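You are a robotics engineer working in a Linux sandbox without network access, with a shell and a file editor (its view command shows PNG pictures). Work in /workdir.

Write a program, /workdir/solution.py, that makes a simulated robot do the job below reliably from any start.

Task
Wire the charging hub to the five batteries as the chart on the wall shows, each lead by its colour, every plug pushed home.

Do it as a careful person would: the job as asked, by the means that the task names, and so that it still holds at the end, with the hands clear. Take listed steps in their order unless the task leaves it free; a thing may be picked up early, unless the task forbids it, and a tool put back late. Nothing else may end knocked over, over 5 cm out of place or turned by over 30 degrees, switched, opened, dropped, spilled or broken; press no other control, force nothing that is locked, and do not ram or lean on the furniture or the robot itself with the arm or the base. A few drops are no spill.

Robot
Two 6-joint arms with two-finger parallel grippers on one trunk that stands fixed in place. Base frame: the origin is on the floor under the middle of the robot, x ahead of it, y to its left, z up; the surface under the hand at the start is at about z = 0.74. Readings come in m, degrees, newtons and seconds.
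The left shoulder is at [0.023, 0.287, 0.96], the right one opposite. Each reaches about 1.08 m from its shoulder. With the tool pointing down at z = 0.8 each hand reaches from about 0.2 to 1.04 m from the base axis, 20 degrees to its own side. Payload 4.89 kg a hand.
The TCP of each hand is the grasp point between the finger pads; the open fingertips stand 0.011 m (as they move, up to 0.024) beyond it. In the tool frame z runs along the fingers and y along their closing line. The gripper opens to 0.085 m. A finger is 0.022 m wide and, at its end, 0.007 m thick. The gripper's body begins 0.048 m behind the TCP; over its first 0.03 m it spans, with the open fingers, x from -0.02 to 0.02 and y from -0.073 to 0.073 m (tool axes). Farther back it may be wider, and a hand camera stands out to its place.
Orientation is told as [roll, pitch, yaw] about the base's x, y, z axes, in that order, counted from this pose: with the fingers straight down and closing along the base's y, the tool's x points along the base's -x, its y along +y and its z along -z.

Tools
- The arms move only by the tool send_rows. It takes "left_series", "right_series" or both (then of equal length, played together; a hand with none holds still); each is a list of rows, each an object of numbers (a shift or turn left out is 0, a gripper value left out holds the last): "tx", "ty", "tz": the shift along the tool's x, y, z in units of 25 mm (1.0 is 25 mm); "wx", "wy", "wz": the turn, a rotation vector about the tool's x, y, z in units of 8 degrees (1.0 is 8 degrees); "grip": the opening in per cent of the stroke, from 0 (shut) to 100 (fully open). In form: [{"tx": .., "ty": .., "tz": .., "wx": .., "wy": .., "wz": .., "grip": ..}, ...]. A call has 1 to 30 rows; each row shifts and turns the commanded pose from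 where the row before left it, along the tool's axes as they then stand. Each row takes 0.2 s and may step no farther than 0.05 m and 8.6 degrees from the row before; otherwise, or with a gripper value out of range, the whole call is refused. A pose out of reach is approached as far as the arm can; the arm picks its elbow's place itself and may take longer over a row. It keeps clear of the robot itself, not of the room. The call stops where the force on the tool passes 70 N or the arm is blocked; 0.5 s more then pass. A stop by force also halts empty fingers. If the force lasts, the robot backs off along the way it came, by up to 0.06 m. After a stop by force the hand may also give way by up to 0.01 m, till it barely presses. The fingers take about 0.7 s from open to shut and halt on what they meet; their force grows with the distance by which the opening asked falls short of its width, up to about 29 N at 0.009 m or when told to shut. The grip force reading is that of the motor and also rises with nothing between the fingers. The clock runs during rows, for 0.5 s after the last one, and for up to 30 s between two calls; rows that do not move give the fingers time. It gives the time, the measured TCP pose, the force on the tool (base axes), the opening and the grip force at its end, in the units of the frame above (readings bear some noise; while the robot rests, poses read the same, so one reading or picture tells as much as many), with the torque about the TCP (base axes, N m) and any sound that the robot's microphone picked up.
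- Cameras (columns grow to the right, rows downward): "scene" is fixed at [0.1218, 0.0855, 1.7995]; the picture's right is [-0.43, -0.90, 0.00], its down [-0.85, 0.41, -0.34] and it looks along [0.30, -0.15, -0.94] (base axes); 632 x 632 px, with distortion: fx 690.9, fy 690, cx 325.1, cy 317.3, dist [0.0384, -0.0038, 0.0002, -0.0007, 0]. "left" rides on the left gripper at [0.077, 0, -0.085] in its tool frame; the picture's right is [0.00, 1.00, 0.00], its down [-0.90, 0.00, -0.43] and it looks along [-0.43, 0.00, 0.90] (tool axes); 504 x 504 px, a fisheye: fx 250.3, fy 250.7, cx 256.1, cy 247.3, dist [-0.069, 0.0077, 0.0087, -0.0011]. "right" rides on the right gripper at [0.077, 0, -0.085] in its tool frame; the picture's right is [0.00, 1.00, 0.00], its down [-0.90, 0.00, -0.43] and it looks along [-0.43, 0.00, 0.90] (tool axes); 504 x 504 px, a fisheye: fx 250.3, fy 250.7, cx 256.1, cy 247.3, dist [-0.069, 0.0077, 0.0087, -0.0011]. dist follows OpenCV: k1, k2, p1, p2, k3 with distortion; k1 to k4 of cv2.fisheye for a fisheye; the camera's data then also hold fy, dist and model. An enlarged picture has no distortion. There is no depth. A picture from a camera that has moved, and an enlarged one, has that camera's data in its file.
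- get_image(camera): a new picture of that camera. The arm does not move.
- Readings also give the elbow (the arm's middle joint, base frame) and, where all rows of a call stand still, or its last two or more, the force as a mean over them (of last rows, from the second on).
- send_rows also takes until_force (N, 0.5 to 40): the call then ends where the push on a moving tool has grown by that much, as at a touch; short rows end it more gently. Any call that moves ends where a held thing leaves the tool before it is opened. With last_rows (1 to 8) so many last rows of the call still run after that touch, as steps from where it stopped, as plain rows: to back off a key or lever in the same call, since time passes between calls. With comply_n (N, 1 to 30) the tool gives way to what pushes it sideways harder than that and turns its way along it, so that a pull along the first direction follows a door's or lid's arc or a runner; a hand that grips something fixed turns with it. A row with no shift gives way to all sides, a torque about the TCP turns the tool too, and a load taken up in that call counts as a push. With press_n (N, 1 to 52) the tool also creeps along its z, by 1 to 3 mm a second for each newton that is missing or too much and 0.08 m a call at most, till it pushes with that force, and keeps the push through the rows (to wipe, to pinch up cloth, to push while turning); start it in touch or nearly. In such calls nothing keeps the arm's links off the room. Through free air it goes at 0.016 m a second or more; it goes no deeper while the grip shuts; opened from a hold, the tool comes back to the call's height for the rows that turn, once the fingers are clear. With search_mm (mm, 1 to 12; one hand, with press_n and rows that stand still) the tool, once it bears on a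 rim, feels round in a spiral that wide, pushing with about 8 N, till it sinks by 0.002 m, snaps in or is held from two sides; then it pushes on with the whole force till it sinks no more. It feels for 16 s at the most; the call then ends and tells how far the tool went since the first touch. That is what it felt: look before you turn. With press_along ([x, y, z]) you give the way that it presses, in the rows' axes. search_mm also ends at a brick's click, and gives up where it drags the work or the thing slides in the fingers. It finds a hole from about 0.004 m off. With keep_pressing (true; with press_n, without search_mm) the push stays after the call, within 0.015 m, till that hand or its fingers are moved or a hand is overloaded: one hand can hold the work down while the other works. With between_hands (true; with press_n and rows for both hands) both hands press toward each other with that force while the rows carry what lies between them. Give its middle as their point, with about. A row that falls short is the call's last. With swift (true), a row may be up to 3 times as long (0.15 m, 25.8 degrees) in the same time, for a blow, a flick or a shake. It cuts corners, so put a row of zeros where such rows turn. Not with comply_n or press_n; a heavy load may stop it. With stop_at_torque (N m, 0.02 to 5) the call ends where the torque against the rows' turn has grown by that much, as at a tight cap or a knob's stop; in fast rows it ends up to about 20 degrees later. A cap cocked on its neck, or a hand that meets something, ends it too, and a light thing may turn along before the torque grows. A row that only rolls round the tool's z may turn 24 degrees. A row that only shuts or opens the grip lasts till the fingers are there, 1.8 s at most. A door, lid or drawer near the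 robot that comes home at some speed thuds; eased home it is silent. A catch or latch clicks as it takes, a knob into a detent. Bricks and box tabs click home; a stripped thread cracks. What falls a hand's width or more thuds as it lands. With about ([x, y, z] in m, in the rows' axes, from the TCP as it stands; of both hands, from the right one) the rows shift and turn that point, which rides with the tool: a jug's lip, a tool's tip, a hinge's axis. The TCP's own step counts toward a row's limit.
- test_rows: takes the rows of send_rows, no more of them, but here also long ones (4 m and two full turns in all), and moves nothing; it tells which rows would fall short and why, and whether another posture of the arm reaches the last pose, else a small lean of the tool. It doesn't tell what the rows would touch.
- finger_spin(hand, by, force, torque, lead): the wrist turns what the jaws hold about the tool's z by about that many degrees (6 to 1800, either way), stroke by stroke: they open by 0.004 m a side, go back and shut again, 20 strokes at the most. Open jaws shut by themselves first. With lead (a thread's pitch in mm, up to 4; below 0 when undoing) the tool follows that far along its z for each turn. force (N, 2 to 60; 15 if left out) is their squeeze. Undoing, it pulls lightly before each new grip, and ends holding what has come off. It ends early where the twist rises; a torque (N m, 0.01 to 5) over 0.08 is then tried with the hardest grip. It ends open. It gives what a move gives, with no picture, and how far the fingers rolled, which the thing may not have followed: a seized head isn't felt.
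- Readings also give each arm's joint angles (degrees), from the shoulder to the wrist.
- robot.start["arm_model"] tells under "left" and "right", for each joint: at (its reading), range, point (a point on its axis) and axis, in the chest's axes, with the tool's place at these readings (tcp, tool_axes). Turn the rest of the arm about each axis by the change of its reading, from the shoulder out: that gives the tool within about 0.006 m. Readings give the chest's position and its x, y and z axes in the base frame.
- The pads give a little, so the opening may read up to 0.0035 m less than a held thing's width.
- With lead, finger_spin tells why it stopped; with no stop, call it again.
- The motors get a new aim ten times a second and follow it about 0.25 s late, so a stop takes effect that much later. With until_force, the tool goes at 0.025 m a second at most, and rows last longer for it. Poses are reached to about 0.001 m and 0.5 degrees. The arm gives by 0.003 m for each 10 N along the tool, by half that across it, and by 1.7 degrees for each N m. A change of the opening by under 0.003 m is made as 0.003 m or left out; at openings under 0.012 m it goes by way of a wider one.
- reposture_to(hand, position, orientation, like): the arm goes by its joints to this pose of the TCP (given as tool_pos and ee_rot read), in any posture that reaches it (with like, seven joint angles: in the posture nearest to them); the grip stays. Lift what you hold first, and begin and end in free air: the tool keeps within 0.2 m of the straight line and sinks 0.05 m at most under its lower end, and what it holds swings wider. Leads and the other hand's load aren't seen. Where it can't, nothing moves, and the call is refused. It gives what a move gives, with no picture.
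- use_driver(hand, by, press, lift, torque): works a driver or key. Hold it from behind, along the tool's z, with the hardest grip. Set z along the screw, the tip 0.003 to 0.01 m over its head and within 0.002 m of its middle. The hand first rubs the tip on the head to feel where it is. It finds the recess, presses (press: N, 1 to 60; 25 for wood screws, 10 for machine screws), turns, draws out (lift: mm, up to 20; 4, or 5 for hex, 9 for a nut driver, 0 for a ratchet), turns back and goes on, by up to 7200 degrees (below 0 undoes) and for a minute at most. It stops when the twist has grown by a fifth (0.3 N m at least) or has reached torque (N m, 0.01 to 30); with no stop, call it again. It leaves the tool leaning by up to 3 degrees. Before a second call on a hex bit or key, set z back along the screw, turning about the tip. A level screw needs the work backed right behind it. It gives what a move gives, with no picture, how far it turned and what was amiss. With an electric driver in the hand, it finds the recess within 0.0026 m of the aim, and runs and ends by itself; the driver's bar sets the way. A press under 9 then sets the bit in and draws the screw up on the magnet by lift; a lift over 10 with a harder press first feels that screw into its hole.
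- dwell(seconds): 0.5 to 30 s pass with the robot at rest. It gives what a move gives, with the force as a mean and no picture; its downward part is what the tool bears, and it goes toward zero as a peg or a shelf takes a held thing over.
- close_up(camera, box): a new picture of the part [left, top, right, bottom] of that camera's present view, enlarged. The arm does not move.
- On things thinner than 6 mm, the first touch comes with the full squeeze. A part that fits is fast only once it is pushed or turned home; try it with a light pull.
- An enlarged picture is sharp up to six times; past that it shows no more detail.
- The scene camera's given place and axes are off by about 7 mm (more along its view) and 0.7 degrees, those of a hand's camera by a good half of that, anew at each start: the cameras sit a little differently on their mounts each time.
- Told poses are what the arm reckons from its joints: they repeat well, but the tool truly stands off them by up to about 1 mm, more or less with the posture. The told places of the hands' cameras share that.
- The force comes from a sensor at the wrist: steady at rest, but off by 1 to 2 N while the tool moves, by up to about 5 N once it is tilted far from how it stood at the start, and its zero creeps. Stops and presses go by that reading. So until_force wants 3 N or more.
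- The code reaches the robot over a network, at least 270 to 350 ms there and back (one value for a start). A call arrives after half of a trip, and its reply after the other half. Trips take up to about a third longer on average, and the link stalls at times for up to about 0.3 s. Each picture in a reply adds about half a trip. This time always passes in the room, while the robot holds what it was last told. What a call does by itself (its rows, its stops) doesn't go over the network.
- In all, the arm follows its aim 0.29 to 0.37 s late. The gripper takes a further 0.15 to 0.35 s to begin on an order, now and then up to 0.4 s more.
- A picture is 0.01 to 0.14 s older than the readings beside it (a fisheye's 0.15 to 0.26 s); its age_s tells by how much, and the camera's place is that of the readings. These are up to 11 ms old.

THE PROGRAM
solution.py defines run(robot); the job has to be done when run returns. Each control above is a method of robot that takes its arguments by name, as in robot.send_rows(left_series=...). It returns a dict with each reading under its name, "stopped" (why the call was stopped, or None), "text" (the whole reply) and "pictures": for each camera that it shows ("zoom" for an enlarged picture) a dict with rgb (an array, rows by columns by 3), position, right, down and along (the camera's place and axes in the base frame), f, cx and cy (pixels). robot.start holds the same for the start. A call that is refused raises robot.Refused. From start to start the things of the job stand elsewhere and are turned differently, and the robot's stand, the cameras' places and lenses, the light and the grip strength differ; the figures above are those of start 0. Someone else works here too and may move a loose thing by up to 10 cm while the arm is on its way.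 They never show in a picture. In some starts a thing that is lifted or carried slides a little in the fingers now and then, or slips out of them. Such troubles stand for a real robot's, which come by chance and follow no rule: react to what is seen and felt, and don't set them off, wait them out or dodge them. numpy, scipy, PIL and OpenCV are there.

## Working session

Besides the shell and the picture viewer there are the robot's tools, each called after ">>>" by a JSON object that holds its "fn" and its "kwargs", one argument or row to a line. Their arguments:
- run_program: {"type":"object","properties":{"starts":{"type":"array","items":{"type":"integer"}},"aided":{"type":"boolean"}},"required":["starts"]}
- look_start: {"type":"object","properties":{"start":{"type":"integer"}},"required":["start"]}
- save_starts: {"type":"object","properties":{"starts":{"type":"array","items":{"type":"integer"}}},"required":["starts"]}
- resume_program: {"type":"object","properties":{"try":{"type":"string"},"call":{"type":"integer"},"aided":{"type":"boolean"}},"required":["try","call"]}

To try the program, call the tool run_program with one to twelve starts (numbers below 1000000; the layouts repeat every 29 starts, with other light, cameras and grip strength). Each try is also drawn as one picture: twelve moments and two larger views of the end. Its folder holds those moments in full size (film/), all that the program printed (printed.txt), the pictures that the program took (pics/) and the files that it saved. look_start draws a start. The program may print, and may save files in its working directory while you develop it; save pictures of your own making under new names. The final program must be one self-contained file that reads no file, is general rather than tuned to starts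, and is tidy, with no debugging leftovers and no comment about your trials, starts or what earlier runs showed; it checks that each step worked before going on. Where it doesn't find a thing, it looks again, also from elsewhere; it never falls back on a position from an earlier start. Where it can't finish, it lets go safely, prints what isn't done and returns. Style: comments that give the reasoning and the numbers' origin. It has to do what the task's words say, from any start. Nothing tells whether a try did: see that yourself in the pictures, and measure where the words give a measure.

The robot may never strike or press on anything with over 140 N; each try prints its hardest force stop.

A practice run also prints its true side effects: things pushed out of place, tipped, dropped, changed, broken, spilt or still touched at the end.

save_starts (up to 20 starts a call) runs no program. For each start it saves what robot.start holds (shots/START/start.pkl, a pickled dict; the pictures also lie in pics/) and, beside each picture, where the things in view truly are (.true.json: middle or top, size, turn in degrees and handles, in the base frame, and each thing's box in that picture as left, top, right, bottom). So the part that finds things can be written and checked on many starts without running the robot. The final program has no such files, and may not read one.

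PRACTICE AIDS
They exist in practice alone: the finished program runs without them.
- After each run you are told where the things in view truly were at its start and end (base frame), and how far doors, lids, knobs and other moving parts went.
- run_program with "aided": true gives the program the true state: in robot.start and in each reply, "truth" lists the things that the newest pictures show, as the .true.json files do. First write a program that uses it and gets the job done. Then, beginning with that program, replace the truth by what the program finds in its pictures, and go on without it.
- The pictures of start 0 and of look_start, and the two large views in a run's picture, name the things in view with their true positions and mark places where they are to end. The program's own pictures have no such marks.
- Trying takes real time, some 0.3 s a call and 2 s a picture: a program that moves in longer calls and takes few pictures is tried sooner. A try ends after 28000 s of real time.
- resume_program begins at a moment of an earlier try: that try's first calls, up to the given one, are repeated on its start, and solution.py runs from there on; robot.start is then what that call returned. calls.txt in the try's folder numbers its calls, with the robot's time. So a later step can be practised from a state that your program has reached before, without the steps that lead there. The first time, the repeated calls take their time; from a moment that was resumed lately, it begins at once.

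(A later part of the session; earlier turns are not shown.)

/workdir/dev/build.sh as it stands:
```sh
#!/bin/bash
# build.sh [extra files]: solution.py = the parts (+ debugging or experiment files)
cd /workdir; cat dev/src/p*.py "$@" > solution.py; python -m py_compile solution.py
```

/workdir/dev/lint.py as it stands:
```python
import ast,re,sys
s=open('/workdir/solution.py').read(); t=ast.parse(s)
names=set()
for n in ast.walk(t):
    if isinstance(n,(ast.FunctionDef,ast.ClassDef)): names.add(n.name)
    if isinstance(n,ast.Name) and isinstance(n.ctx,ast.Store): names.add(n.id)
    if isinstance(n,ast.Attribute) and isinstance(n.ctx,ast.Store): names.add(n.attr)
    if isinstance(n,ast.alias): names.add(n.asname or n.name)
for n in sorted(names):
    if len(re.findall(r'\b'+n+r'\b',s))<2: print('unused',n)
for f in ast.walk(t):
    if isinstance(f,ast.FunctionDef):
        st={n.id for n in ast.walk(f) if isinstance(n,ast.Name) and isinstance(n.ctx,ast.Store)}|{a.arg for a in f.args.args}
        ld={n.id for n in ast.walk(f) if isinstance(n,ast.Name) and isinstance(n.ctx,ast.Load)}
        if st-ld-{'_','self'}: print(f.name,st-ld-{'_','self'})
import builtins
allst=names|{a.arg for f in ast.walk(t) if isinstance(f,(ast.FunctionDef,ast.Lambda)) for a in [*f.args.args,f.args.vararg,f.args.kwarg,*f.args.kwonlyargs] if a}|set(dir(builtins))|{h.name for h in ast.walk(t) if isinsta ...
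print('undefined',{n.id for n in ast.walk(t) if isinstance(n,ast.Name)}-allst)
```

```bash
cd /workdir; sed -n 701,1000p dev/src/p4_job.py | head -n -38
```

```text
            if -0.0025 < self.touch_down(arm, pose) < 0.006:
                way, _ = self.way_out(plug.middle)
                overlap = (plug.middle - pose.position) @ way + PAD_HALF_WIDTH + plug.kind.width / 2
                stroke = np.clip(2 * (overlap - 0.005), 0.01, 0.029)    # they slip half of it
                arm.shift(-0.002 * Z)       # about 7 N
                arm.shift(stroke * way, step=0.001, until_force=12)
            arm.move(self.raised(arm.command))
        return bool(found)

    def tows(self, plug):
        """Short pulls on a plug's cord that bring it to a better place, the best first.

        Each is a hold on the cord and where to take it.  The fingers cross no
        other lead, for the cord would hook it and might pull it from its port.
        """
        foreign, anchor = self.top.foreign(plug.colour), self.anchor(plug.key)
        room = self.room_behind(plug) + 0.03        # the shortest pull is always allowed
        tows, places, doubts = [], [], []
        for cord, arm in product(self.top.trace_cord(plug)[1:60:2], self.arms.values()):
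            clutter = self.top.cut_out(foreign, cord.point, cord.heading, (0.028, 0.032))
            if not cord.shows or clutter.any():
                continue
            slants = [(0, 0), (6, 0), (-6, 0)]
            yaw = (cord.heading + 100) % 180 - 100      # a cord can be gripped either way round
            hold = next(self.holds_at(arm, cord.point, [yaw], slants, 0.014), None)
            for turn, length in product((0, 30, -30, 60, -60), (0.03, 0.06, 0.1)) if hold else []:
                way = -length * turned(cord.heading + turn)[:, 0]
                end = standing_on(self.bench + OVER_CORD, cord.point + way, (yaw + turn, 0, 0),
                                  hold.opening)
                # The cord draws straight, and then the plug trails behind the fingers.
                rest = cord.point + way - plug.middle
                pull = np.linalg.norm(rest) - cord.length - BODY_LENGTH / 2 - SLEEVE_LENGTH
                taut = anchor is not None and (
                    np.linalg.norm(cord.point + way - anchor) > 0.85 * (CORD_LENGTH - cord.length))
                crosses = self.top.cut_out(foreign, cord.point + way / 2, cord.heading + turn,
                                           (length, 0.012)).any()
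                if (pull > 0.015 and not taut and not crosses and -way[0] <= room
                        and arm.has_room(end) and self.clearance(end, hold.opening) > 0.005):
                    tows.append((hold, end))
                    places.append(plug.middle + pull * unit(rest))
                    # Far from the fingers the plug follows less surely; the far arm is second best.
                    doubts.append(2 * cord.length + 0.3 * (arm.side * cord.point[1] < 0))
        after = self.drawbacks(plug, np.array(places)) if tows else []
        best = {}
        for number in np.argsort(after + np.array(doubts)):
            best.setdefault(*tows[number])      # one pull for each hold is enough
        return list(best.items())

    def tow(self, plug):
        """Pull a plug some way by its cord."""
        for (arm, pose, opening), end in self.tows(plug)[:12]:
            self.make_room(arm, end)
            path = pose.shifted(0.005 * Z), end
            if arm.can_reach(self.raised(pose), *path) and self.go_over(arm, pose, opening):
                if self.touch_down(arm, self.onto_cord(arm, pose, plug.colour)) < 0.002:
                    arm.close(2 * CORD_RADIUS - 0.0013)     # firm, without crushing it
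                    if arm.opening < 2 * CORD_RADIUS + 0.001 and arm.move(path[0]):
                        arm.move(end, until_force=6)        # in case the cord is caught
                self.let_go(arm, opening)
                return True
        return False

    def onto_cord(self, arm, pose, colour):
        """The pose, shifted sideways to where a look from above shows the cord."""
        point = np.append(pose.point(FINGERTIP * Z)[:2], self.bench + CORD_RADIUS)
        top = TopView([arm.zoom(point, 0.04)], point, (0.08, 0.08), 0.001)
        across = top.cut_out(top.strength[colour], point, pose.angles[0], (0.016, 0.04)).mean(1)
        score, (right, _) = best_match(cv2.blur(across[None], (3, 1)))
        shifted = pose.shifted(-right * top.resolution * turned(pose.angles[0])[:, 1])
        return shifted if score > 0.3 and self.clearance(shifted, arm.opening) > 0.002 else pose

    # Plugging in

    def plug_in(self, arm, held):
        """Push a held plug home in its port and let go; false if it stays in the hand."""
        kind, seated = held.kind, self.seated(held.key)
        port, (ahead, left, _) = seated.front, seated.axes.T

        def pose_at(tip):
            return holding(held, tip - kind.blade * ahead, seated.heading)

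        def tip_miss():
            return held.carried(ORIGIN, arm.pose).tip - port

        def fits():
            return (held and arm.holds(kind.width)
                    and self.clearance(pose_at(port + kind.blade * ahead), kind.width) > 0.0005)

        # From here the camera sees plug and port in one picture, so that its own
        # errors drop out.  A leaning hand must hold the plug lower for that.
        look_from = pose_at(port - 0.012 * ahead - 0.00015 * abs(held.pitch) * Z)
        if not (arm.holds(kind.width) and self.clearance(look_from, kind.width) > 0.002
                and self.carry(arm, held, look_from)):
            return False
        held, view = self.measure_hold(arm, held, HELD)
        seen_port = find_port(view, kind, port, 0.004, margin=0.001)
        port = port if seen_port is None else (port + seen_port) / 2
        # A port takes a blade that is about 1 mm off, so these aims cover twice that.
        aims = ((0, 0), (0, 0), (0, -1.4), (0, 1.4), (1, 0), (-1, 0))
        for number, (aside, up) in enumerate(aims):
            if number and fits():
                # Touching the face above the port tells the camera how far away the plug is.
                arm.move(pose_at(port - 0.006 * ahead + 0.005 * Z))
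                arm.shift(0.014 * ahead, step=0.0012, until_force=TOUCH)
                held, _ = self.measure_hold(arm, held, SLID,
                                            lambda plug: (plug.tip - port) @ ahead / 0.0004)
                arm.shift(-0.005 * ahead)
            if not fits():
                return False
            aim = 0.001 * (aside * left + up * Z)
            arm.move(pose_at(port + aim - 0.006 * ahead))
            arm.shift(aim - 0.003 * ahead - tip_miss())     # the arm misses by up to 1 mm
            if self.push_home(arm, kind, ahead, lambda: tip_miss() @ ahead):
                self.let_go(arm, kind.width + 2 * GRIP_PLAY)
                self.plugged.add(held.key)
                return True
        return False

    @staticmethod
    def measure_hold(arm, held, spread, contact=None):
        """How the plug sits in the fingers now, for it may have slid; and the picture."""
        guess = held.carried(ORIGIN, arm.pose)
        view = arm.zoom(guess.ahead(-0.012), 0.032)
        seen, share = Outline(view, guess).fit(guess, spread, contact)
        return seen.carried(arm.pose, ORIGIN) if share > 0.4 else None, view

    @staticmethod
    def push_home(arm, kind, ahead, depth):
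        """Push the plug in; true if it snaps home, else it is drawn out again.

        Only if a light push gets the blade into the port follows a firm one,
        just over the 30 N that a plug may need.  How deep the hand gets in that
        proves nothing, for the plug may slide between the fingers.
        """
        arm.shift((kind.blade + 0.006 - depth()) * ahead, step=0.0012, until_force=12)
        if depth() > 0.001 and not arm.heard_snap:
            arm.shift(0.018 * ahead, step=0.0012, until_force=31)
        snapped = arm.heard_snap
        arm.relax()
        if not snapped:
            arm.shift(-(depth() + 0.006) * ahead)
        return snapped

    def plug_in_again(self, plug):
        """Take a plug out that sits short or askew in its port, and push it in anew.

        Leaning back, the hand has room to turn with a plug that sits askew.
        """
        self.tries[plug.key] += 1
        self.plugged.discard(plug.key)      # so that it is no obstacle to the hand
        self.withdraw()
        arm, opening = self.arms[plug.kind], plug.kind.width + 2 * GRIP_PLAY
        place = plug.ahead(-GRIP_PLACE)
        holds = self.holds_at(arm, place, [plug.heading, 0.6 * plug.heading],
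                              [(0, lean) for lean in (0, 14, 27)], opening,
                              height=place[2] - BODY_THICKNESS / 2 - self.bench)
        hold = next((hold for hold in holds if self.go_over(*hold)), None)
        if hold and self.touch_down(arm, hold.pose, beyond=0.0) < 0.003:
            self.seize(arm, plug)
        if not arm.holds(plug.kind.width):
            self.let_go(arm, opening)
            self.plugged.add(plug.key)
            return
        held = gripped(plug, arm)
        arm.shift(-0.015 * plug.axes[:, 0], step=0.003)
        del self.short[plug.key]
        if not self.plug_in(arm, held):
            self.put_down(arm, held, plug.moved((-0.07, 0, BODY_THICKNESS / 2 - PORT_HEIGHT)))

    # The whole

    def free(self, plug):
        """Make a plug easier to take; false if there is no way."""
        self.moves[plug.key] += 1
        ways = self.move_aside, self.drag_out, self.tow
        if not any(way(plug) for way in (ways if self.moves[plug.key] % 4 else ways[::-1])):
            return False
        self.misses[plug.key] = 0
        return True

    def work_on(self, loose):
        """One step: wire the next lead, or free a plug of it or one that it would trap."""
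        plugs = self.next_lead(loose)
        course = self.course(plugs[0].colour)
        stuck = [plug for plug in loose if self.misses[plug.key] >= 2 or not self.grips(plug)]
        for plug in loose:
            # Behind wired leads there is hardly room to free a plug that is stuck near the
            # ports, and one near the trunk they would push off the bench.
            trapped = (covering(course, plug.ahead(-GRIP_PLACE)) > 0.6
                       or plug in stuck and self.way_out(plug.middle)[0] is not None)
            if trapped and plug not in plugs and self.moves[plug.key] < 4 and self.free(plug):
                return
        self.tries.update(plug.key for plug in plugs)
        if any(plug in stuck and self.free(plug) for plug in plugs):
            return
        # The end that is less sure to be gripped comes first.  If it can't be freed,
        # plugging in the other may draw it out.
        plugs = [plug for plug in plugs if plug not in stuck] or plugs
        plugs.sort(key=lambda plug: (bool(self.grips(plug, self.top)),
                                     not any(self.top.crowding(plug))))
        if sum(self.arms[plug.kind].side * plug.middle[1] for plug in plugs) < HANDS_APART + 0.1:
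            del plugs[1:]
        failed = []
        for arm, held, plug in self.pick_up(plugs):
            if not self.plug_in(arm, held):
                arm.move(self.raised(arm.command))
                failed.append((arm, held, plug))
        for grip in failed:
            self.put_down(*grip)

    def wire(self):
```

```bash
cd /workdir; dev/build.sh; python dev/lint.py; awk 'length>100' solution.py; wc -l solution.py; md5sum solution.py; grep -n -i "debug\|pickle\|open(\|truth\|start [0-9]\|trial\|TODO" solution.py | head; cp solution.py dev/solution_063.py; cp -r dev/src dev/src_063
```

```text
presses {'top'}
undefined set()
1837 solution.py
155026a05c256bc140c4a29502d25238  solution.py
290:    def open(self, opening):
1395:                            arm.open(hold.opening)
1427:        if any(arm.open(width) for _ in range(3)) and arm.opening < width + 0.001:
1438:        arm.open(opening)
1556:        arm.open(opening)
```

>>> {"fn": "run_program", "kwargs": {
  "starts": [260,261,262,263,264,265,266,267,268,269,270,271]
}}

```text
start 260: the program ran to its end; ended at 517 s after 291 calls; force stops 0; side effects: none; picture: runs/063_start260/film.png
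truly, at the start (base frame, m): red lead middle [0.363, -0.055, 0.743]; red wide plug middle [0.337, 0.218, 0.744], turned 5.0 degrees; red small plug middle [0.384, -0.327, 0.744], turned -175.0 degrees; blue lead middle [0.282, -0.205, 0.742]; blue wide plug middle [0.292, 0.069, 0.744], turned -2.0 degrees; blue small plug middle [0.273, -0.479, 0.744], turned 178.0 degrees; yellow lead middle [0.416, -0.231, 0.743]; yellow wide plug middle [0.454, 0.04, 0.744], turned -6.0 degrees; yellow small plug middle [0.382, -0.502, 0.744], turned 172.0 degrees; green lead middle [0.444, -0.151, 0.742]; green wide plug middle [0.426, 0.12, 0.744], turned -5.0 degrees; green small plug middle [0.464, -0.423, 0.744], turned -176.0 degrees; orange lead middle [0.343, -0.059, 0.742]; orange wide plug middle [0.383, 0.203, 0.744], turned 8.0 degrees; orange small plug middle [0.306, -0.324, 0.744], turned 173.0 degrees
truly, at the end (base frame, m): red lead middle [0.374, -0.123, 0.756]; red wide plug middle [0.476, 0.071, 0.776], turned -90.0 degrees; red small plug middle [0.475, -0.315, 0.776], turned -90.0 degrees; blue lead middle [0.342, -0.086, 0.755]; blue wide plug middle [0.476, 0.033, 0.776], turned -90.0 degrees; blue small plug middle [0.475, -0.203, 0.776], turned -90.0 degrees; yellow lead middle [0.391, -0.216, 0.755]; yellow wide plug middle [0.477, -0.005, 0.776], turned -90.0 degrees; yellow small plug middle [0.475, -0.427, 0.776], turned -90.0 degrees; green lead middle [0.357, -0.168, 0.752]; green wide plug middle [0.477, -0.043, 0.776], turned -90.0 degrees; green small plug middle [0.475, -0.259, 0.776], turned -90.0 degrees; orange lead middle [0.353, -0.24, 0.753]; orange wide plug middle [0.477, -0.081, 0.776], turned -90.0 degrees; orange small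 plug middle [0.475, -0.371, 0.775], turned -90.0 degrees

start 261: the program ran to its end; ended at 411 s after 239 calls; force stops 0; side effects: none; picture: runs/063_start261/film.png
truly, at the start (base frame, m): red lead middle [0.41, 0.037, 0.742]; red wide plug middle [0.384, 0.31, 0.744], turned 6.0 degrees; red small plug middle [0.437, -0.235, 0.744], turned -174.0 degrees; blue lead middle [0.303, -0.145, 0.742]; blue wide plug middle [0.299, 0.129, 0.744], turned 0.0 degrees; blue small plug middle [0.302, -0.417, 0.744], turned -180.0 degrees; yellow lead middle [0.429, -0.079, 0.743]; yellow wide plug middle [0.415, 0.191, 0.744], turned 8.0 degrees; yellow small plug middle [0.426, -0.349, 0.744], turned -179.0 degrees; green lead middle [0.373, -0.15, 0.742]; green wide plug middle [0.346, 0.123, 0.744], turned 6.0 degrees; green small plug middle [0.401, -0.422, 0.744], turned -174.0 degrees; orange lead middle [0.312, 0.085, 0.743]; orange wide plug middle [0.326, 0.359, 0.744], turned -3.0 degrees; orange small plug middle [0.266, -0.181, 0.745], turned 157.0 degrees
truly, at the end (base frame, m): red lead middle [0.382, -0.022, 0.752]; red wide plug middle [0.476, 0.171, 0.776], turned -90.0 degrees; red small plug middle [0.475, -0.215, 0.776], turned -90.0 degrees; blue lead middle [0.343, 0.013, 0.755]; blue wide plug middle [0.476, 0.133, 0.776], turned -90.0 degrees; blue small plug middle [0.475, -0.103, 0.776], turned -90.0 degrees; yellow lead middle [0.389, -0.115, 0.754]; yellow wide plug middle [0.476, 0.095, 0.776], turned -90.0 degrees; yellow small plug middle [0.475, -0.327, 0.776], turned -90.0 degrees; green lead middle [0.348, -0.081, 0.755]; green wide plug middle [0.476, 0.057, 0.776], turned -90.0 degrees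; green small plug middle [0.475, -0.159, 0.776], turned -90.0 degrees; orange lead middle [0.35, -0.124, 0.754]; orange wide plug middle [0.477, 0.019, 0.776], turned -90.0 degrees; orange small plug middle [0.475, -0.271, 0.776], turned -90.0 degrees

start 262: the program ran to its end; ended at 579 s after 333 calls; force stops 0; side effects: none; picture: runs/063_start262/film.png
truly, at the start (base frame, m): red lead middle [0.486, -0.007, 0.742]; red wide plug middle [0.48, 0.267, 0.744], turned 0.0 degrees; red small plug middle [0.495, -0.28, 0.746], turned -180.0 degrees; blue lead middle [0.401, -0.236, 0.743]; blue wide plug middle [0.417, 0.034, 0.744], turned -12.0 degrees; blue small plug middle [0.419, -0.508, 0.744], turned -178.0 degrees; yellow lead middle [0.528, -0.14, 0.743]; yellow wide plug middle [0.563, 0.131, 0.744], turned -8.0 degrees; yellow small plug middle [0.472, -0.407, 0.744], turned 161.0 degrees; green lead middle [0.519, -0.208, 0.743]; green wide plug middle [0.528, 0.065, 0.744], turned -1.0 degrees; green small plug middle [0.481, -0.477, 0.744], turned 169.0 degrees; orange lead middle [0.378, 0.011, 0.742]; orange wide plug middle [0.357, 0.28, 0.744], turned 4.0 degrees; orange small plug middle [0.42, -0.254, 0.744], turned 178.0 degrees
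truly, at the end (base frame, m): red lead middle [0.477, -0.069, 0.755]; red wide plug middle [0.576, 0.121, 0.776], turned -90.0 degrees; red small plug middle [0.575, -0.265, 0.776], turned -90.0 degrees; blue lead middle [0.46, -0.076, 0.754]; blue wide plug middle [0.576, 0.083, 0.776], turned -90.0 degrees; blue small plug middle [0.575, -0.153, 0.776], turned -90.0 degrees; yellow lead middle [0.499, -0.162, 0.751]; yellow wide plug middle [0.576, 0.045, 0.776], turned -90.0 degrees; yellow small plug middle [0.575, -0.377, 0.776], turned -90.0 degrees; green lead middle [0.45, -0.103, 0.755]; green wide plug middle [0.576, 0.007, 0.776], turned -90.0 degrees; green small plug middle [0.575, -0.209, 0.776], turned -90.0 degrees; orange lead middle [0.449, -0.176, 0.756]; orange wide plug middle [0.576, -0.031, 0.776], turned -90.0 degrees; orange small plug middle [0.575, -0.321, 0.776], turned -90.0 degrees

start 263: the program ran to its end; ended at 550 s after 307 calls; force stops 0; side effects: none; picture: runs/063_start263/film.png
truly, at the start (base frame, m): red lead middle [0.464, 0.058, 0.742]; red wide plug middle [0.485, 0.331, 0.744], turned -4.0 degrees; red small plug middle [0.444, -0.215, 0.744], turned 176.0 degrees; blue lead middle [0.276, -0.046, 0.742]; blue wide plug middle [0.261, 0.228, 0.744], turned 3.0 degrees; blue small plug middle [0.291, -0.319, 0.744], turned -177.0 degrees; yellow lead middle [0.429, -0.034, 0.742]; yellow wide plug middle [0.433, 0.241, 0.744], turned -1.0 degrees; yellow small plug middle [0.429, -0.307, 0.744], turned 178.0 degrees; green lead middle [0.39, -0.104, 0.742]; green wide plug middle [0.38, 0.17, 0.744], turned -5.0 degrees; green small plug middle [0.425, -0.374, 0.744], turned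 -166.0 degrees; orange lead middle [0.34, 0.07, 0.742]; orange wide plug middle [0.355, 0.344, 0.744], turned -3.0 degrees; orange small plug middle [0.325, -0.203, 0.744], turned 177.0 degrees
truly, at the end (base frame, m): red lead middle [0.381, 0.031, 0.752]; red wide plug middle [0.476, 0.221, 0.776], turned -90.0 degrees; red small plug middle [0.475, -0.165, 0.776], turned -90.0 degrees; blue lead middle [0.343, 0.064, 0.755]; blue wide plug middle [0.476, 0.183, 0.776], turned -90.0 degrees; blue small plug middle [0.475, -0.053, 0.776], turned -90.0 degrees; yellow lead middle [0.39, -0.065, 0.754]; yellow wide plug middle [0.477, 0.145, 0.776], turned -90.0 degrees; yellow small plug middle [0.475, -0.277, 0.776], turned -90.0 degrees; green lead middle [0.342, -0.003, 0.754]; green wide plug middle [0.477, 0.107, 0.776], turned -90.0 degrees; green small plug middle [0.475, -0.109, 0.776], turned -90.0 degrees; orange lead middle [0.35, -0.073, 0.754]; orange wide plug middle [0.477, 0.069, 0.776], turned -90.0 degrees; orange small plug middle [0.475, -0.221, 0.776], turned -90.0 degrees

start 264: the program ran to its end; ended at 599 s after 330 calls; force stops 0; side effects: none; picture: runs/063_start264/film.png
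truly, at the start (base frame, m): red lead middle [0.354, 0.098, 0.743]; red wide plug middle [0.269, 0.359, 0.744], turned 19.0 degrees; red small plug middle [0.429, -0.165, 0.745], turned -169.0 degrees; blue lead middle [0.238, -0.135, 0.742]; blue wide plug middle [0.24, 0.14, 0.744], turned 0.0 degrees; blue small plug middle [0.237, -0.408, 0.744], turned 180.0 degrees; yellow lead middle [0.412, 0.014, 0.742]; yellow wide plug middle [0.424, 0.286, 0.744], turned -2.0 degrees; yellow small plug middle [0.392, -0.254, 0.744], turned -173.0 degrees; green lead middle [0.346, -0.063, 0.742]; green wide plug middle [0.307, 0.208, 0.744], turned 8.0 degrees; green small plug middle [0.384, -0.334, 0.744], turned -172.0 degrees; orange lead middle [0.262, 0.016, 0.743]; orange wide plug middle [0.334, 0.27, 0.746], turned -42.0 degrees; orange small plug middle [0.245, -0.255, 0.744], turned 174.0 degrees
truly, at the end (base frame, m): red lead middle [0.324, -0.018, 0.754]; red wide plug middle [0.427, 0.171, 0.776], turned -90.0 degrees; red small plug middle [0.425, -0.215, 0.776], turned -90.0 degrees; blue lead middle [0.306, -0.025, 0.755]; blue wide plug middle [0.426, 0.133, 0.776], turned -90.0 degrees; blue small plug middle [0.425, -0.103, 0.776], turned -90.0 degrees; yellow lead middle [0.346, -0.112, 0.751]; yellow wide plug middle [0.427, 0.095, 0.776], turned -90.0 degrees; yellow small plug middle [0.425, -0.327, 0.776], turned -90.0 degrees; green lead middle [0.293, -0.062, 0.754]; green wide plug middle [0.427, 0.057, 0.776], turned -90.0 degrees; green small plug middle [0.425, -0.159, 0.776], turned -90.0 degrees; orange lead middle [0.302, -0.112, 0.754]; orange wide plug middle [0.427, 0.019, 0.776], turned -90.0 degrees; orange small plug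 middle [0.425, -0.271, 0.776], turned -90.0 degrees

start 265: the program ran to its end; ended at 613 s after 332 calls; force stops 0; side effects: none; picture: runs/063_start265/film.png
truly, at the start (base frame, m): red lead middle [0.563, 0.052, 0.742]; red wide plug middle [0.577, 0.326, 0.744], turned -5.0 degrees; red small plug middle [0.542, -0.221, 0.744], turned 177.0 degrees; blue lead middle [0.5, -0.195, 0.742]; blue wide plug middle [0.537, 0.077, 0.745], turned -7.0 degrees; blue small plug middle [0.454, -0.464, 0.744], turned 170.0 degrees; yellow lead middle [0.521, -0.053, 0.743]; yellow wide plug middle [0.505, 0.22, 0.744], turned 1.0 degrees; yellow small plug middle [0.536, -0.325, 0.744], turned -179.0 degrees; green lead middle [0.511, -0.06, 0.744]; green wide plug middle [0.53, 0.212, 0.744], turned -6.0 degrees; green small plug middle [0.481, -0.329, 0.747], turned -180.0 degrees; orange lead middle [0.425, -0.002, 0.742]; orange wide plug middle [0.428, 0.272, 0.744], turned 0.0 degrees; orange small plug middle [0.423, -0.276, 0.744], turned 180.0 degrees
truly, at the end (base frame, m): red lead middle [0.478, -0.015, 0.754]; red wide plug middle [0.576, 0.171, 0.776], turned -90.0 degrees; red small plug middle [0.575, -0.215, 0.776], turned -90.0 degrees; blue lead middle [0.489, -0.049, 0.761]; blue wide plug middle [0.576, 0.133, 0.776], turned -90.0 degrees; blue small plug middle [0.575, -0.103, 0.776], turned -90.0 degrees; yellow lead middle [0.487, -0.111, 0.757]; yellow wide plug middle [0.576, 0.095, 0.776], turned -90.0 degrees; yellow small plug middle [0.575, -0.327, 0.776], turned -90.0 degrees; green lead middle [0.484, -0.086, 0.753]; green wide plug middle [0.576, 0.057, 0.776], turned -90.0 degrees; green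 small plug middle [0.575, -0.159, 0.776], turned -90.0 degrees; orange lead middle [0.449, -0.127, 0.755]; orange wide plug middle [0.576, 0.019, 0.777], turned -90.0 degrees; orange small plug middle [0.575, -0.271, 0.776], turned -90.0 degrees

start 266: the program ran to its end; ended at 536 s after 297 calls; force stops 0; side effects: none; picture: runs/063_start266/film.png
truly, at the start (base frame, m): red lead middle [0.529, -0.169, 0.743]; red wide plug middle [0.506, 0.104, 0.746], turned 10.0 degrees; red small plug middle [0.533, -0.442, 0.744], turned 178.0 degrees; blue lead middle [0.312, -0.053, 0.742]; blue wide plug middle [0.316, 0.221, 0.744], turned -1.0 degrees; blue small plug middle [0.308, -0.327, 0.744], turned 179.0 degrees; yellow lead middle [0.523, -0.053, 0.742]; yellow wide plug middle [0.529, 0.219, 0.744], turned -7.0 degrees; yellow small plug middle [0.521, -0.323, 0.744], turned -174.0 degrees; green lead middle [0.431, -0.222, 0.742]; green wide plug middle [0.394, 0.05, 0.744], turned 8.0 degrees; green small plug middle [0.468, -0.492, 0.744], turned -172.0 degrees; orange lead middle [0.361, -0.148, 0.742]; orange wide plug middle [0.346, 0.126, 0.744], turned 3.0 degrees; orange small plug middle [0.376, -0.421, 0.744], turned -177.0 degrees
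truly, at the end (base frame, m): red lead middle [0.428, -0.069, 0.752]; red wide plug middle [0.526, 0.121, 0.776], turned -90.0 degrees; red small plug middle [0.525, -0.265, 0.776], turned -90.0 degrees; blue lead middle [0.393, -0.036, 0.756]; blue wide plug middle [0.526, 0.083, 0.776], turned -90.0 degrees; blue small plug middle [0.525, -0.153, 0.776], turned -90.0 degrees; yellow lead middle [0.442, -0.164, 0.754]; yellow wide plug middle [0.526, 0.045, 0.776], turned -90.0 degrees; yellow small plug middle [0.525, -0.377, 0.776], turned -90.0 degrees; green lead middle [0.396, -0.122, 0.755]; green wide plug middle [0.526, 0.007, 0.776], turned -90.0 degrees; green small plug middle [0.525, -0.209, 0.776], turned -90.0 degrees; orange lead middle [0.399, -0.178, 0.756]; orange wide plug middle [0.526, -0.031, 0.777], turned -90.0 degrees; orange small plug middle [0.525, -0.321, 0.776], turned -90.0 degrees

start 267: the program ran to its end; ended at 415 s after 249 calls; force stops 0; side effects: none; picture: runs/063_start267/film.png
truly, at the start (base frame, m): red lead middle [0.499, -0.106, 0.742]; red wide plug middle [0.499, 0.168, 0.744], turned 0.0 degrees; red small plug middle [0.498, -0.38, 0.744], turned 180.0 degrees; blue lead middle [0.314, -0.269, 0.742]; blue wide plug middle [0.341, 0.001, 0.744], turned -13.0 degrees; blue small plug middle [0.323, -0.542, 0.744], turned -178.0 degrees; yellow lead middle [0.445, -0.149, 0.742]; yellow wide plug middle [0.459, 0.125, 0.744], turned -3.0 degrees; yellow small plug middle [0.431, -0.422, 0.744], turned 177.0 degrees; green lead middle [0.337, -0.179, 0.744]; green wide plug middle [0.313, 0.085, 0.744], turned -15.0 degrees; green small plug middle [0.348, -0.446, 0.744],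 turned -177.0 degrees; orange lead middle [0.364, -0.072, 0.742]; orange wide plug middle [0.375, 0.202, 0.744], turned -2.0 degrees; orange small plug middle [0.353, -0.345, 0.744], turned 178.0 degrees
truly, at the end (base frame, m): red lead middle [0.426, -0.122, 0.752]; red wide plug middle [0.526, 0.071, 0.776], turned -90.0 degrees; red small plug middle [0.525, -0.315, 0.776], turned -90.0 degrees; blue lead middle [0.393, -0.084, 0.755]; blue wide plug middle [0.527, 0.033, 0.776], turned -90.0 degrees; blue small plug middle [0.525, -0.203, 0.776], turned -90.0 degrees; yellow lead middle [0.441, -0.216, 0.754]; yellow wide plug middle [0.526, -0.005, 0.776], turned -90.0 degrees; yellow small plug middle [0.525, -0.427, 0.776], turned -90.0 degrees; green lead middle [0.391, -0.155, 0.755]; green wide plug middle [0.527, -0.043, 0.776], turned -90.0 degrees; green small plug middle [0.525, -0.259, 0.776], turned -90.0 degrees; orange lead middle [0.399, -0.226, 0.754]; orange wide plug middle [0.527, -0.081, 0.776], turned -90.0 degrees; orange small plug middle [0.525, -0.371, 0.776], turned -90.0 degrees

start 268: the program ran to its end; ended at 636 s after 350 calls; force stops 0; side effects: none; picture: runs/063_start268/film.png
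truly, at the start (base frame, m): red lead middle [0.42, 0.002, 0.742]; red wide plug middle [0.424, 0.277, 0.744], turned -1.0 degrees; red small plug middle [0.409, -0.27, 0.744], turned 174.0 degrees; blue lead middle [0.21, 0.007, 0.742]; blue wide plug middle [0.21, 0.281, 0.744], turned 0.0 degrees; blue small plug middle [0.211, -0.267, 0.744], turned -180.0 degrees; yellow lead middle [0.408, 0.108, 0.742]; yellow wide plug middle [0.411, 0.382, 0.744], turned 0.0 degrees; yellow small plug middle [0.408, -0.166, 0.744], turned 180.0 degrees; green lead middle [0.377, -0.072, 0.742]; green wide plug middle [0.387, 0.202, 0.744], turned -2.0 degrees; green small plug middle [0.367, -0.345, 0.744], turned 178.0 degrees; orange lead middle [0.321, 0.163, 0.742]; orange wide plug middle [0.325, 0.437, 0.744], turned -1.0 degrees; orange small plug middle [0.317, -0.111, 0.744], turned 179.0 degrees
truly, at the end (base frame, m): red lead middle [0.326, 0.076, 0.751]; red wide plug middle [0.427, 0.271, 0.776], turned -90.0 degrees; red small plug middle [0.425, -0.115, 0.776], turned -90.0 degrees; blue lead middle [0.293, 0.114, 0.756]; blue wide plug middle [0.426, 0.233, 0.776], turned -90.0 degrees; blue small plug middle [0.425, -0.003, 0.776], turned -90.0 degrees; yellow lead middle [0.342, -0.015, 0.752]; yellow wide plug middle [0.427, 0.195, 0.776], turned -90.0 degrees; yellow small plug middle [0.425, -0.227, 0.775], turned -90.0 degrees; green lead middle [0.303, 0.014, 0.757]; green wide plug middle [0.426, 0.157, 0.776], turned -90.0 degrees; green small plug middle [0.425, -0.059, 0.776], turned -90.0 degrees; orange lead middle [0.302, -0.018, 0.753]; orange wide plug middle [0.427, 0.119, 0.776], turned -90.0 degrees; orange small plug middle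 [0.425, -0.171, 0.776], turned -90.0 degrees

start 269: the program ran to its end; ended at 551 s after 304 calls; force stops 0; side effects: none; picture: runs/063_start269/film.png
truly, at the start (base frame, m): red lead middle [0.401, 0.193, 0.742]; red wide plug middle [0.402, 0.467, 0.744], turned 0.0 degrees; red small plug middle [0.401, -0.08, 0.744], turned 180.0 degrees; blue lead middle [0.208, 0.01, 0.742]; blue wide plug middle [0.208, 0.285, 0.744], turned 0.0 degrees; blue small plug middle [0.208, -0.263, 0.744], turned -180.0 degrees; yellow lead middle [0.423, 0.027, 0.742]; yellow wide plug middle [0.418, 0.301, 0.744], turned 1.0 degrees; yellow small plug middle [0.428, -0.246, 0.744], turned -179.0 degrees; green lead middle [0.339, 0.058, 0.742]; green wide plug middle [0.358, 0.332, 0.744], turned -4.0 degrees; green small plug middle [0.319, -0.214, 0.744], turned 176.0 degrees; orange lead middle [0.321, 0.131, 0.742]; orange wide plug middle [0.327, 0.405, 0.744], turned -1.0 degrees; orange small plug middle [0.314, -0.142, 0.744], turned 179.0 degrees
truly, at the end (base frame, m): red lead middle [0.325, 0.077, 0.752]; red wide plug middle [0.426, 0.271, 0.776], turned -90.0 degrees; red small plug middle [0.425, -0.115, 0.776], turned -90.0 degrees; blue lead middle [0.301, 0.086, 0.756]; blue wide plug middle [0.427, 0.233, 0.776], turned -90.0 degrees; blue small plug middle [0.425, -0.003, 0.776], turned -90.0 degrees; yellow lead middle [0.342, -0.015, 0.755]; yellow wide plug middle [0.426, 0.195, 0.776], turned -90.0 degrees; yellow small plug middle [0.425, -0.227, 0.776], turned -90.0 degrees; green lead middle [0.293, 0.04, 0.752]; green wide plug middle [0.427, 0.157, 0.776], turned -90.0 degrees; green small plug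 middle [0.425, -0.059, 0.776], turned -90.0 degrees; orange lead middle [0.3, -0.03, 0.754]; orange wide plug middle [0.427, 0.119, 0.776], turned -90.0 degrees; orange small plug middle [0.425, -0.171, 0.776], turned -90.0 degrees

start 270: the program ran to its end; ended at 543 s after 304 calls; force stops 0; side effects: none; picture: runs/063_start270/film.png
truly, at the start (base frame, m): red lead middle [0.38, 0.149, 0.742]; red wide plug middle [0.349, 0.422, 0.744], turned 6.0 degrees; red small plug middle [0.411, -0.122, 0.745], turned 179.0 degrees; blue lead middle [0.216, -0.021, 0.742]; blue wide plug middle [0.232, 0.253, 0.744], turned -3.0 degrees; blue small plug middle [0.201, -0.294, 0.744], turned 177.0 degrees; yellow lead middle [0.406, -0.062, 0.742]; yellow wide plug middle [0.403, 0.207, 0.744], turned 11.0 degrees; yellow small plug middle [0.388, -0.33, 0.744], turned -180.0 degrees; green lead middle [0.337, 0.051, 0.743]; green wide plug middle [0.389, 0.32, 0.745], turned -19.0 degrees; green small plug middle [0.307, -0.22, 0.744], turned 174.0 degrees; orange lead middle [0.266, 0.057, 0.742]; orange wide plug middle [0.259, 0.331, 0.744], turned 1.0 degrees; orange small plug middle [0.273, -0.216, 0.744], turned -179.0 degrees
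truly, at the end (base frame, m): red lead middle [0.325, 0.08, 0.753]; red wide plug middle [0.427, 0.271, 0.776], turned -90.0 degrees; red small plug middle [0.425, -0.115, 0.776], turned -90.0 degrees; blue lead middle [0.293, 0.113, 0.755]; blue wide plug middle [0.427, 0.233, 0.776], turned -90.0 degrees; blue small plug middle [0.425, -0.003, 0.776], turned -90.0 degrees; yellow lead middle [0.343, -0.016, 0.752]; yellow wide plug middle [0.427, 0.195, 0.776], turned -90.0 degrees; yellow small plug middle [0.425, -0.227, 0.775], turned -90.0 degrees; green lead middle [0.292, 0.036, 0.754]; green wide plug middle [0.427, 0.157, 0.776], turned -90.0 degrees; green small plug middle [0.425, -0.059, 0.776], turned -90.0 degrees; orange lead middle [0.299, -0.024, 0.754]; orange wide plug middle [0.427, 0.119, 0.776], turned -90.0 degrees; orange small plug middle [0.425, -0.171, 0.776], turned -90.0 degrees

start 271: the program ran to its end; ended at 649 s after 369 calls; force stops 0; side effects: none; picture: runs/063_start271/film.png
truly, at the start (base frame, m): red lead middle [0.362, -0.107, 0.743]; red wide plug middle [0.324, 0.164, 0.744], turned 8.0 degrees; red small plug middle [0.4, -0.377, 0.744], turned -172.0 degrees; blue lead middle [0.259, -0.279, 0.742]; blue wide plug middle [0.225, -0.013, 0.744], turned -3.0 degrees; blue small plug middle [0.299, -0.546, 0.744], turned -174.0 degrees; yellow lead middle [0.367, -0.187, 0.742]; yellow wide plug middle [0.356, 0.087, 0.744], turned 3.0 degrees; yellow small plug middle [0.379, -0.46, 0.744], turned -178.0 degrees; green lead middle [0.274, -0.2, 0.743]; green wide plug middle [0.29, 0.073, 0.745], turned 5.0 degrees; green small plug middle [0.246, -0.472, 0.744], turned 175.0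 degrees; orange lead middle [0.289, -0.036, 0.743]; orange wide plug middle [0.319, 0.236, 0.744], turned -8.0 degrees; orange small plug middle [0.271, -0.309, 0.747], turned -178.0 degrees
truly, at the end (base frame, m): red lead middle [0.326, -0.121, 0.753]; red wide plug middle [0.426, 0.071, 0.776], turned -90.0 degrees; red small plug middle [0.425, -0.315, 0.776], turned -90.0 degrees; blue lead middle [0.293, -0.085, 0.755]; blue wide plug middle [0.426, 0.033, 0.776], turned -90.0 degrees; blue small plug middle [0.425, -0.203, 0.776], turned -90.0 degrees; yellow lead middle [0.343, -0.214, 0.752]; yellow wide plug middle [0.426, -0.005, 0.776], turned -90.0 degrees; yellow small plug middle [0.425, -0.427, 0.776], turned -90.0 degrees; green lead middle [0.295, -0.157, 0.753]; green wide plug middle [0.426, -0.043, 0.776], turned -91.0 degrees; green small plug middle [0.425, -0.259, 0.776], turned -90.0 degrees; orange lead middle [0.3, -0.221, 0.754]; orange wide plug middle [0.427, -0.081, 0.776], turned -90.0 degrees; orange small plug middle [0.425, -0.371, 0.776], turned -90.0 degrees
```

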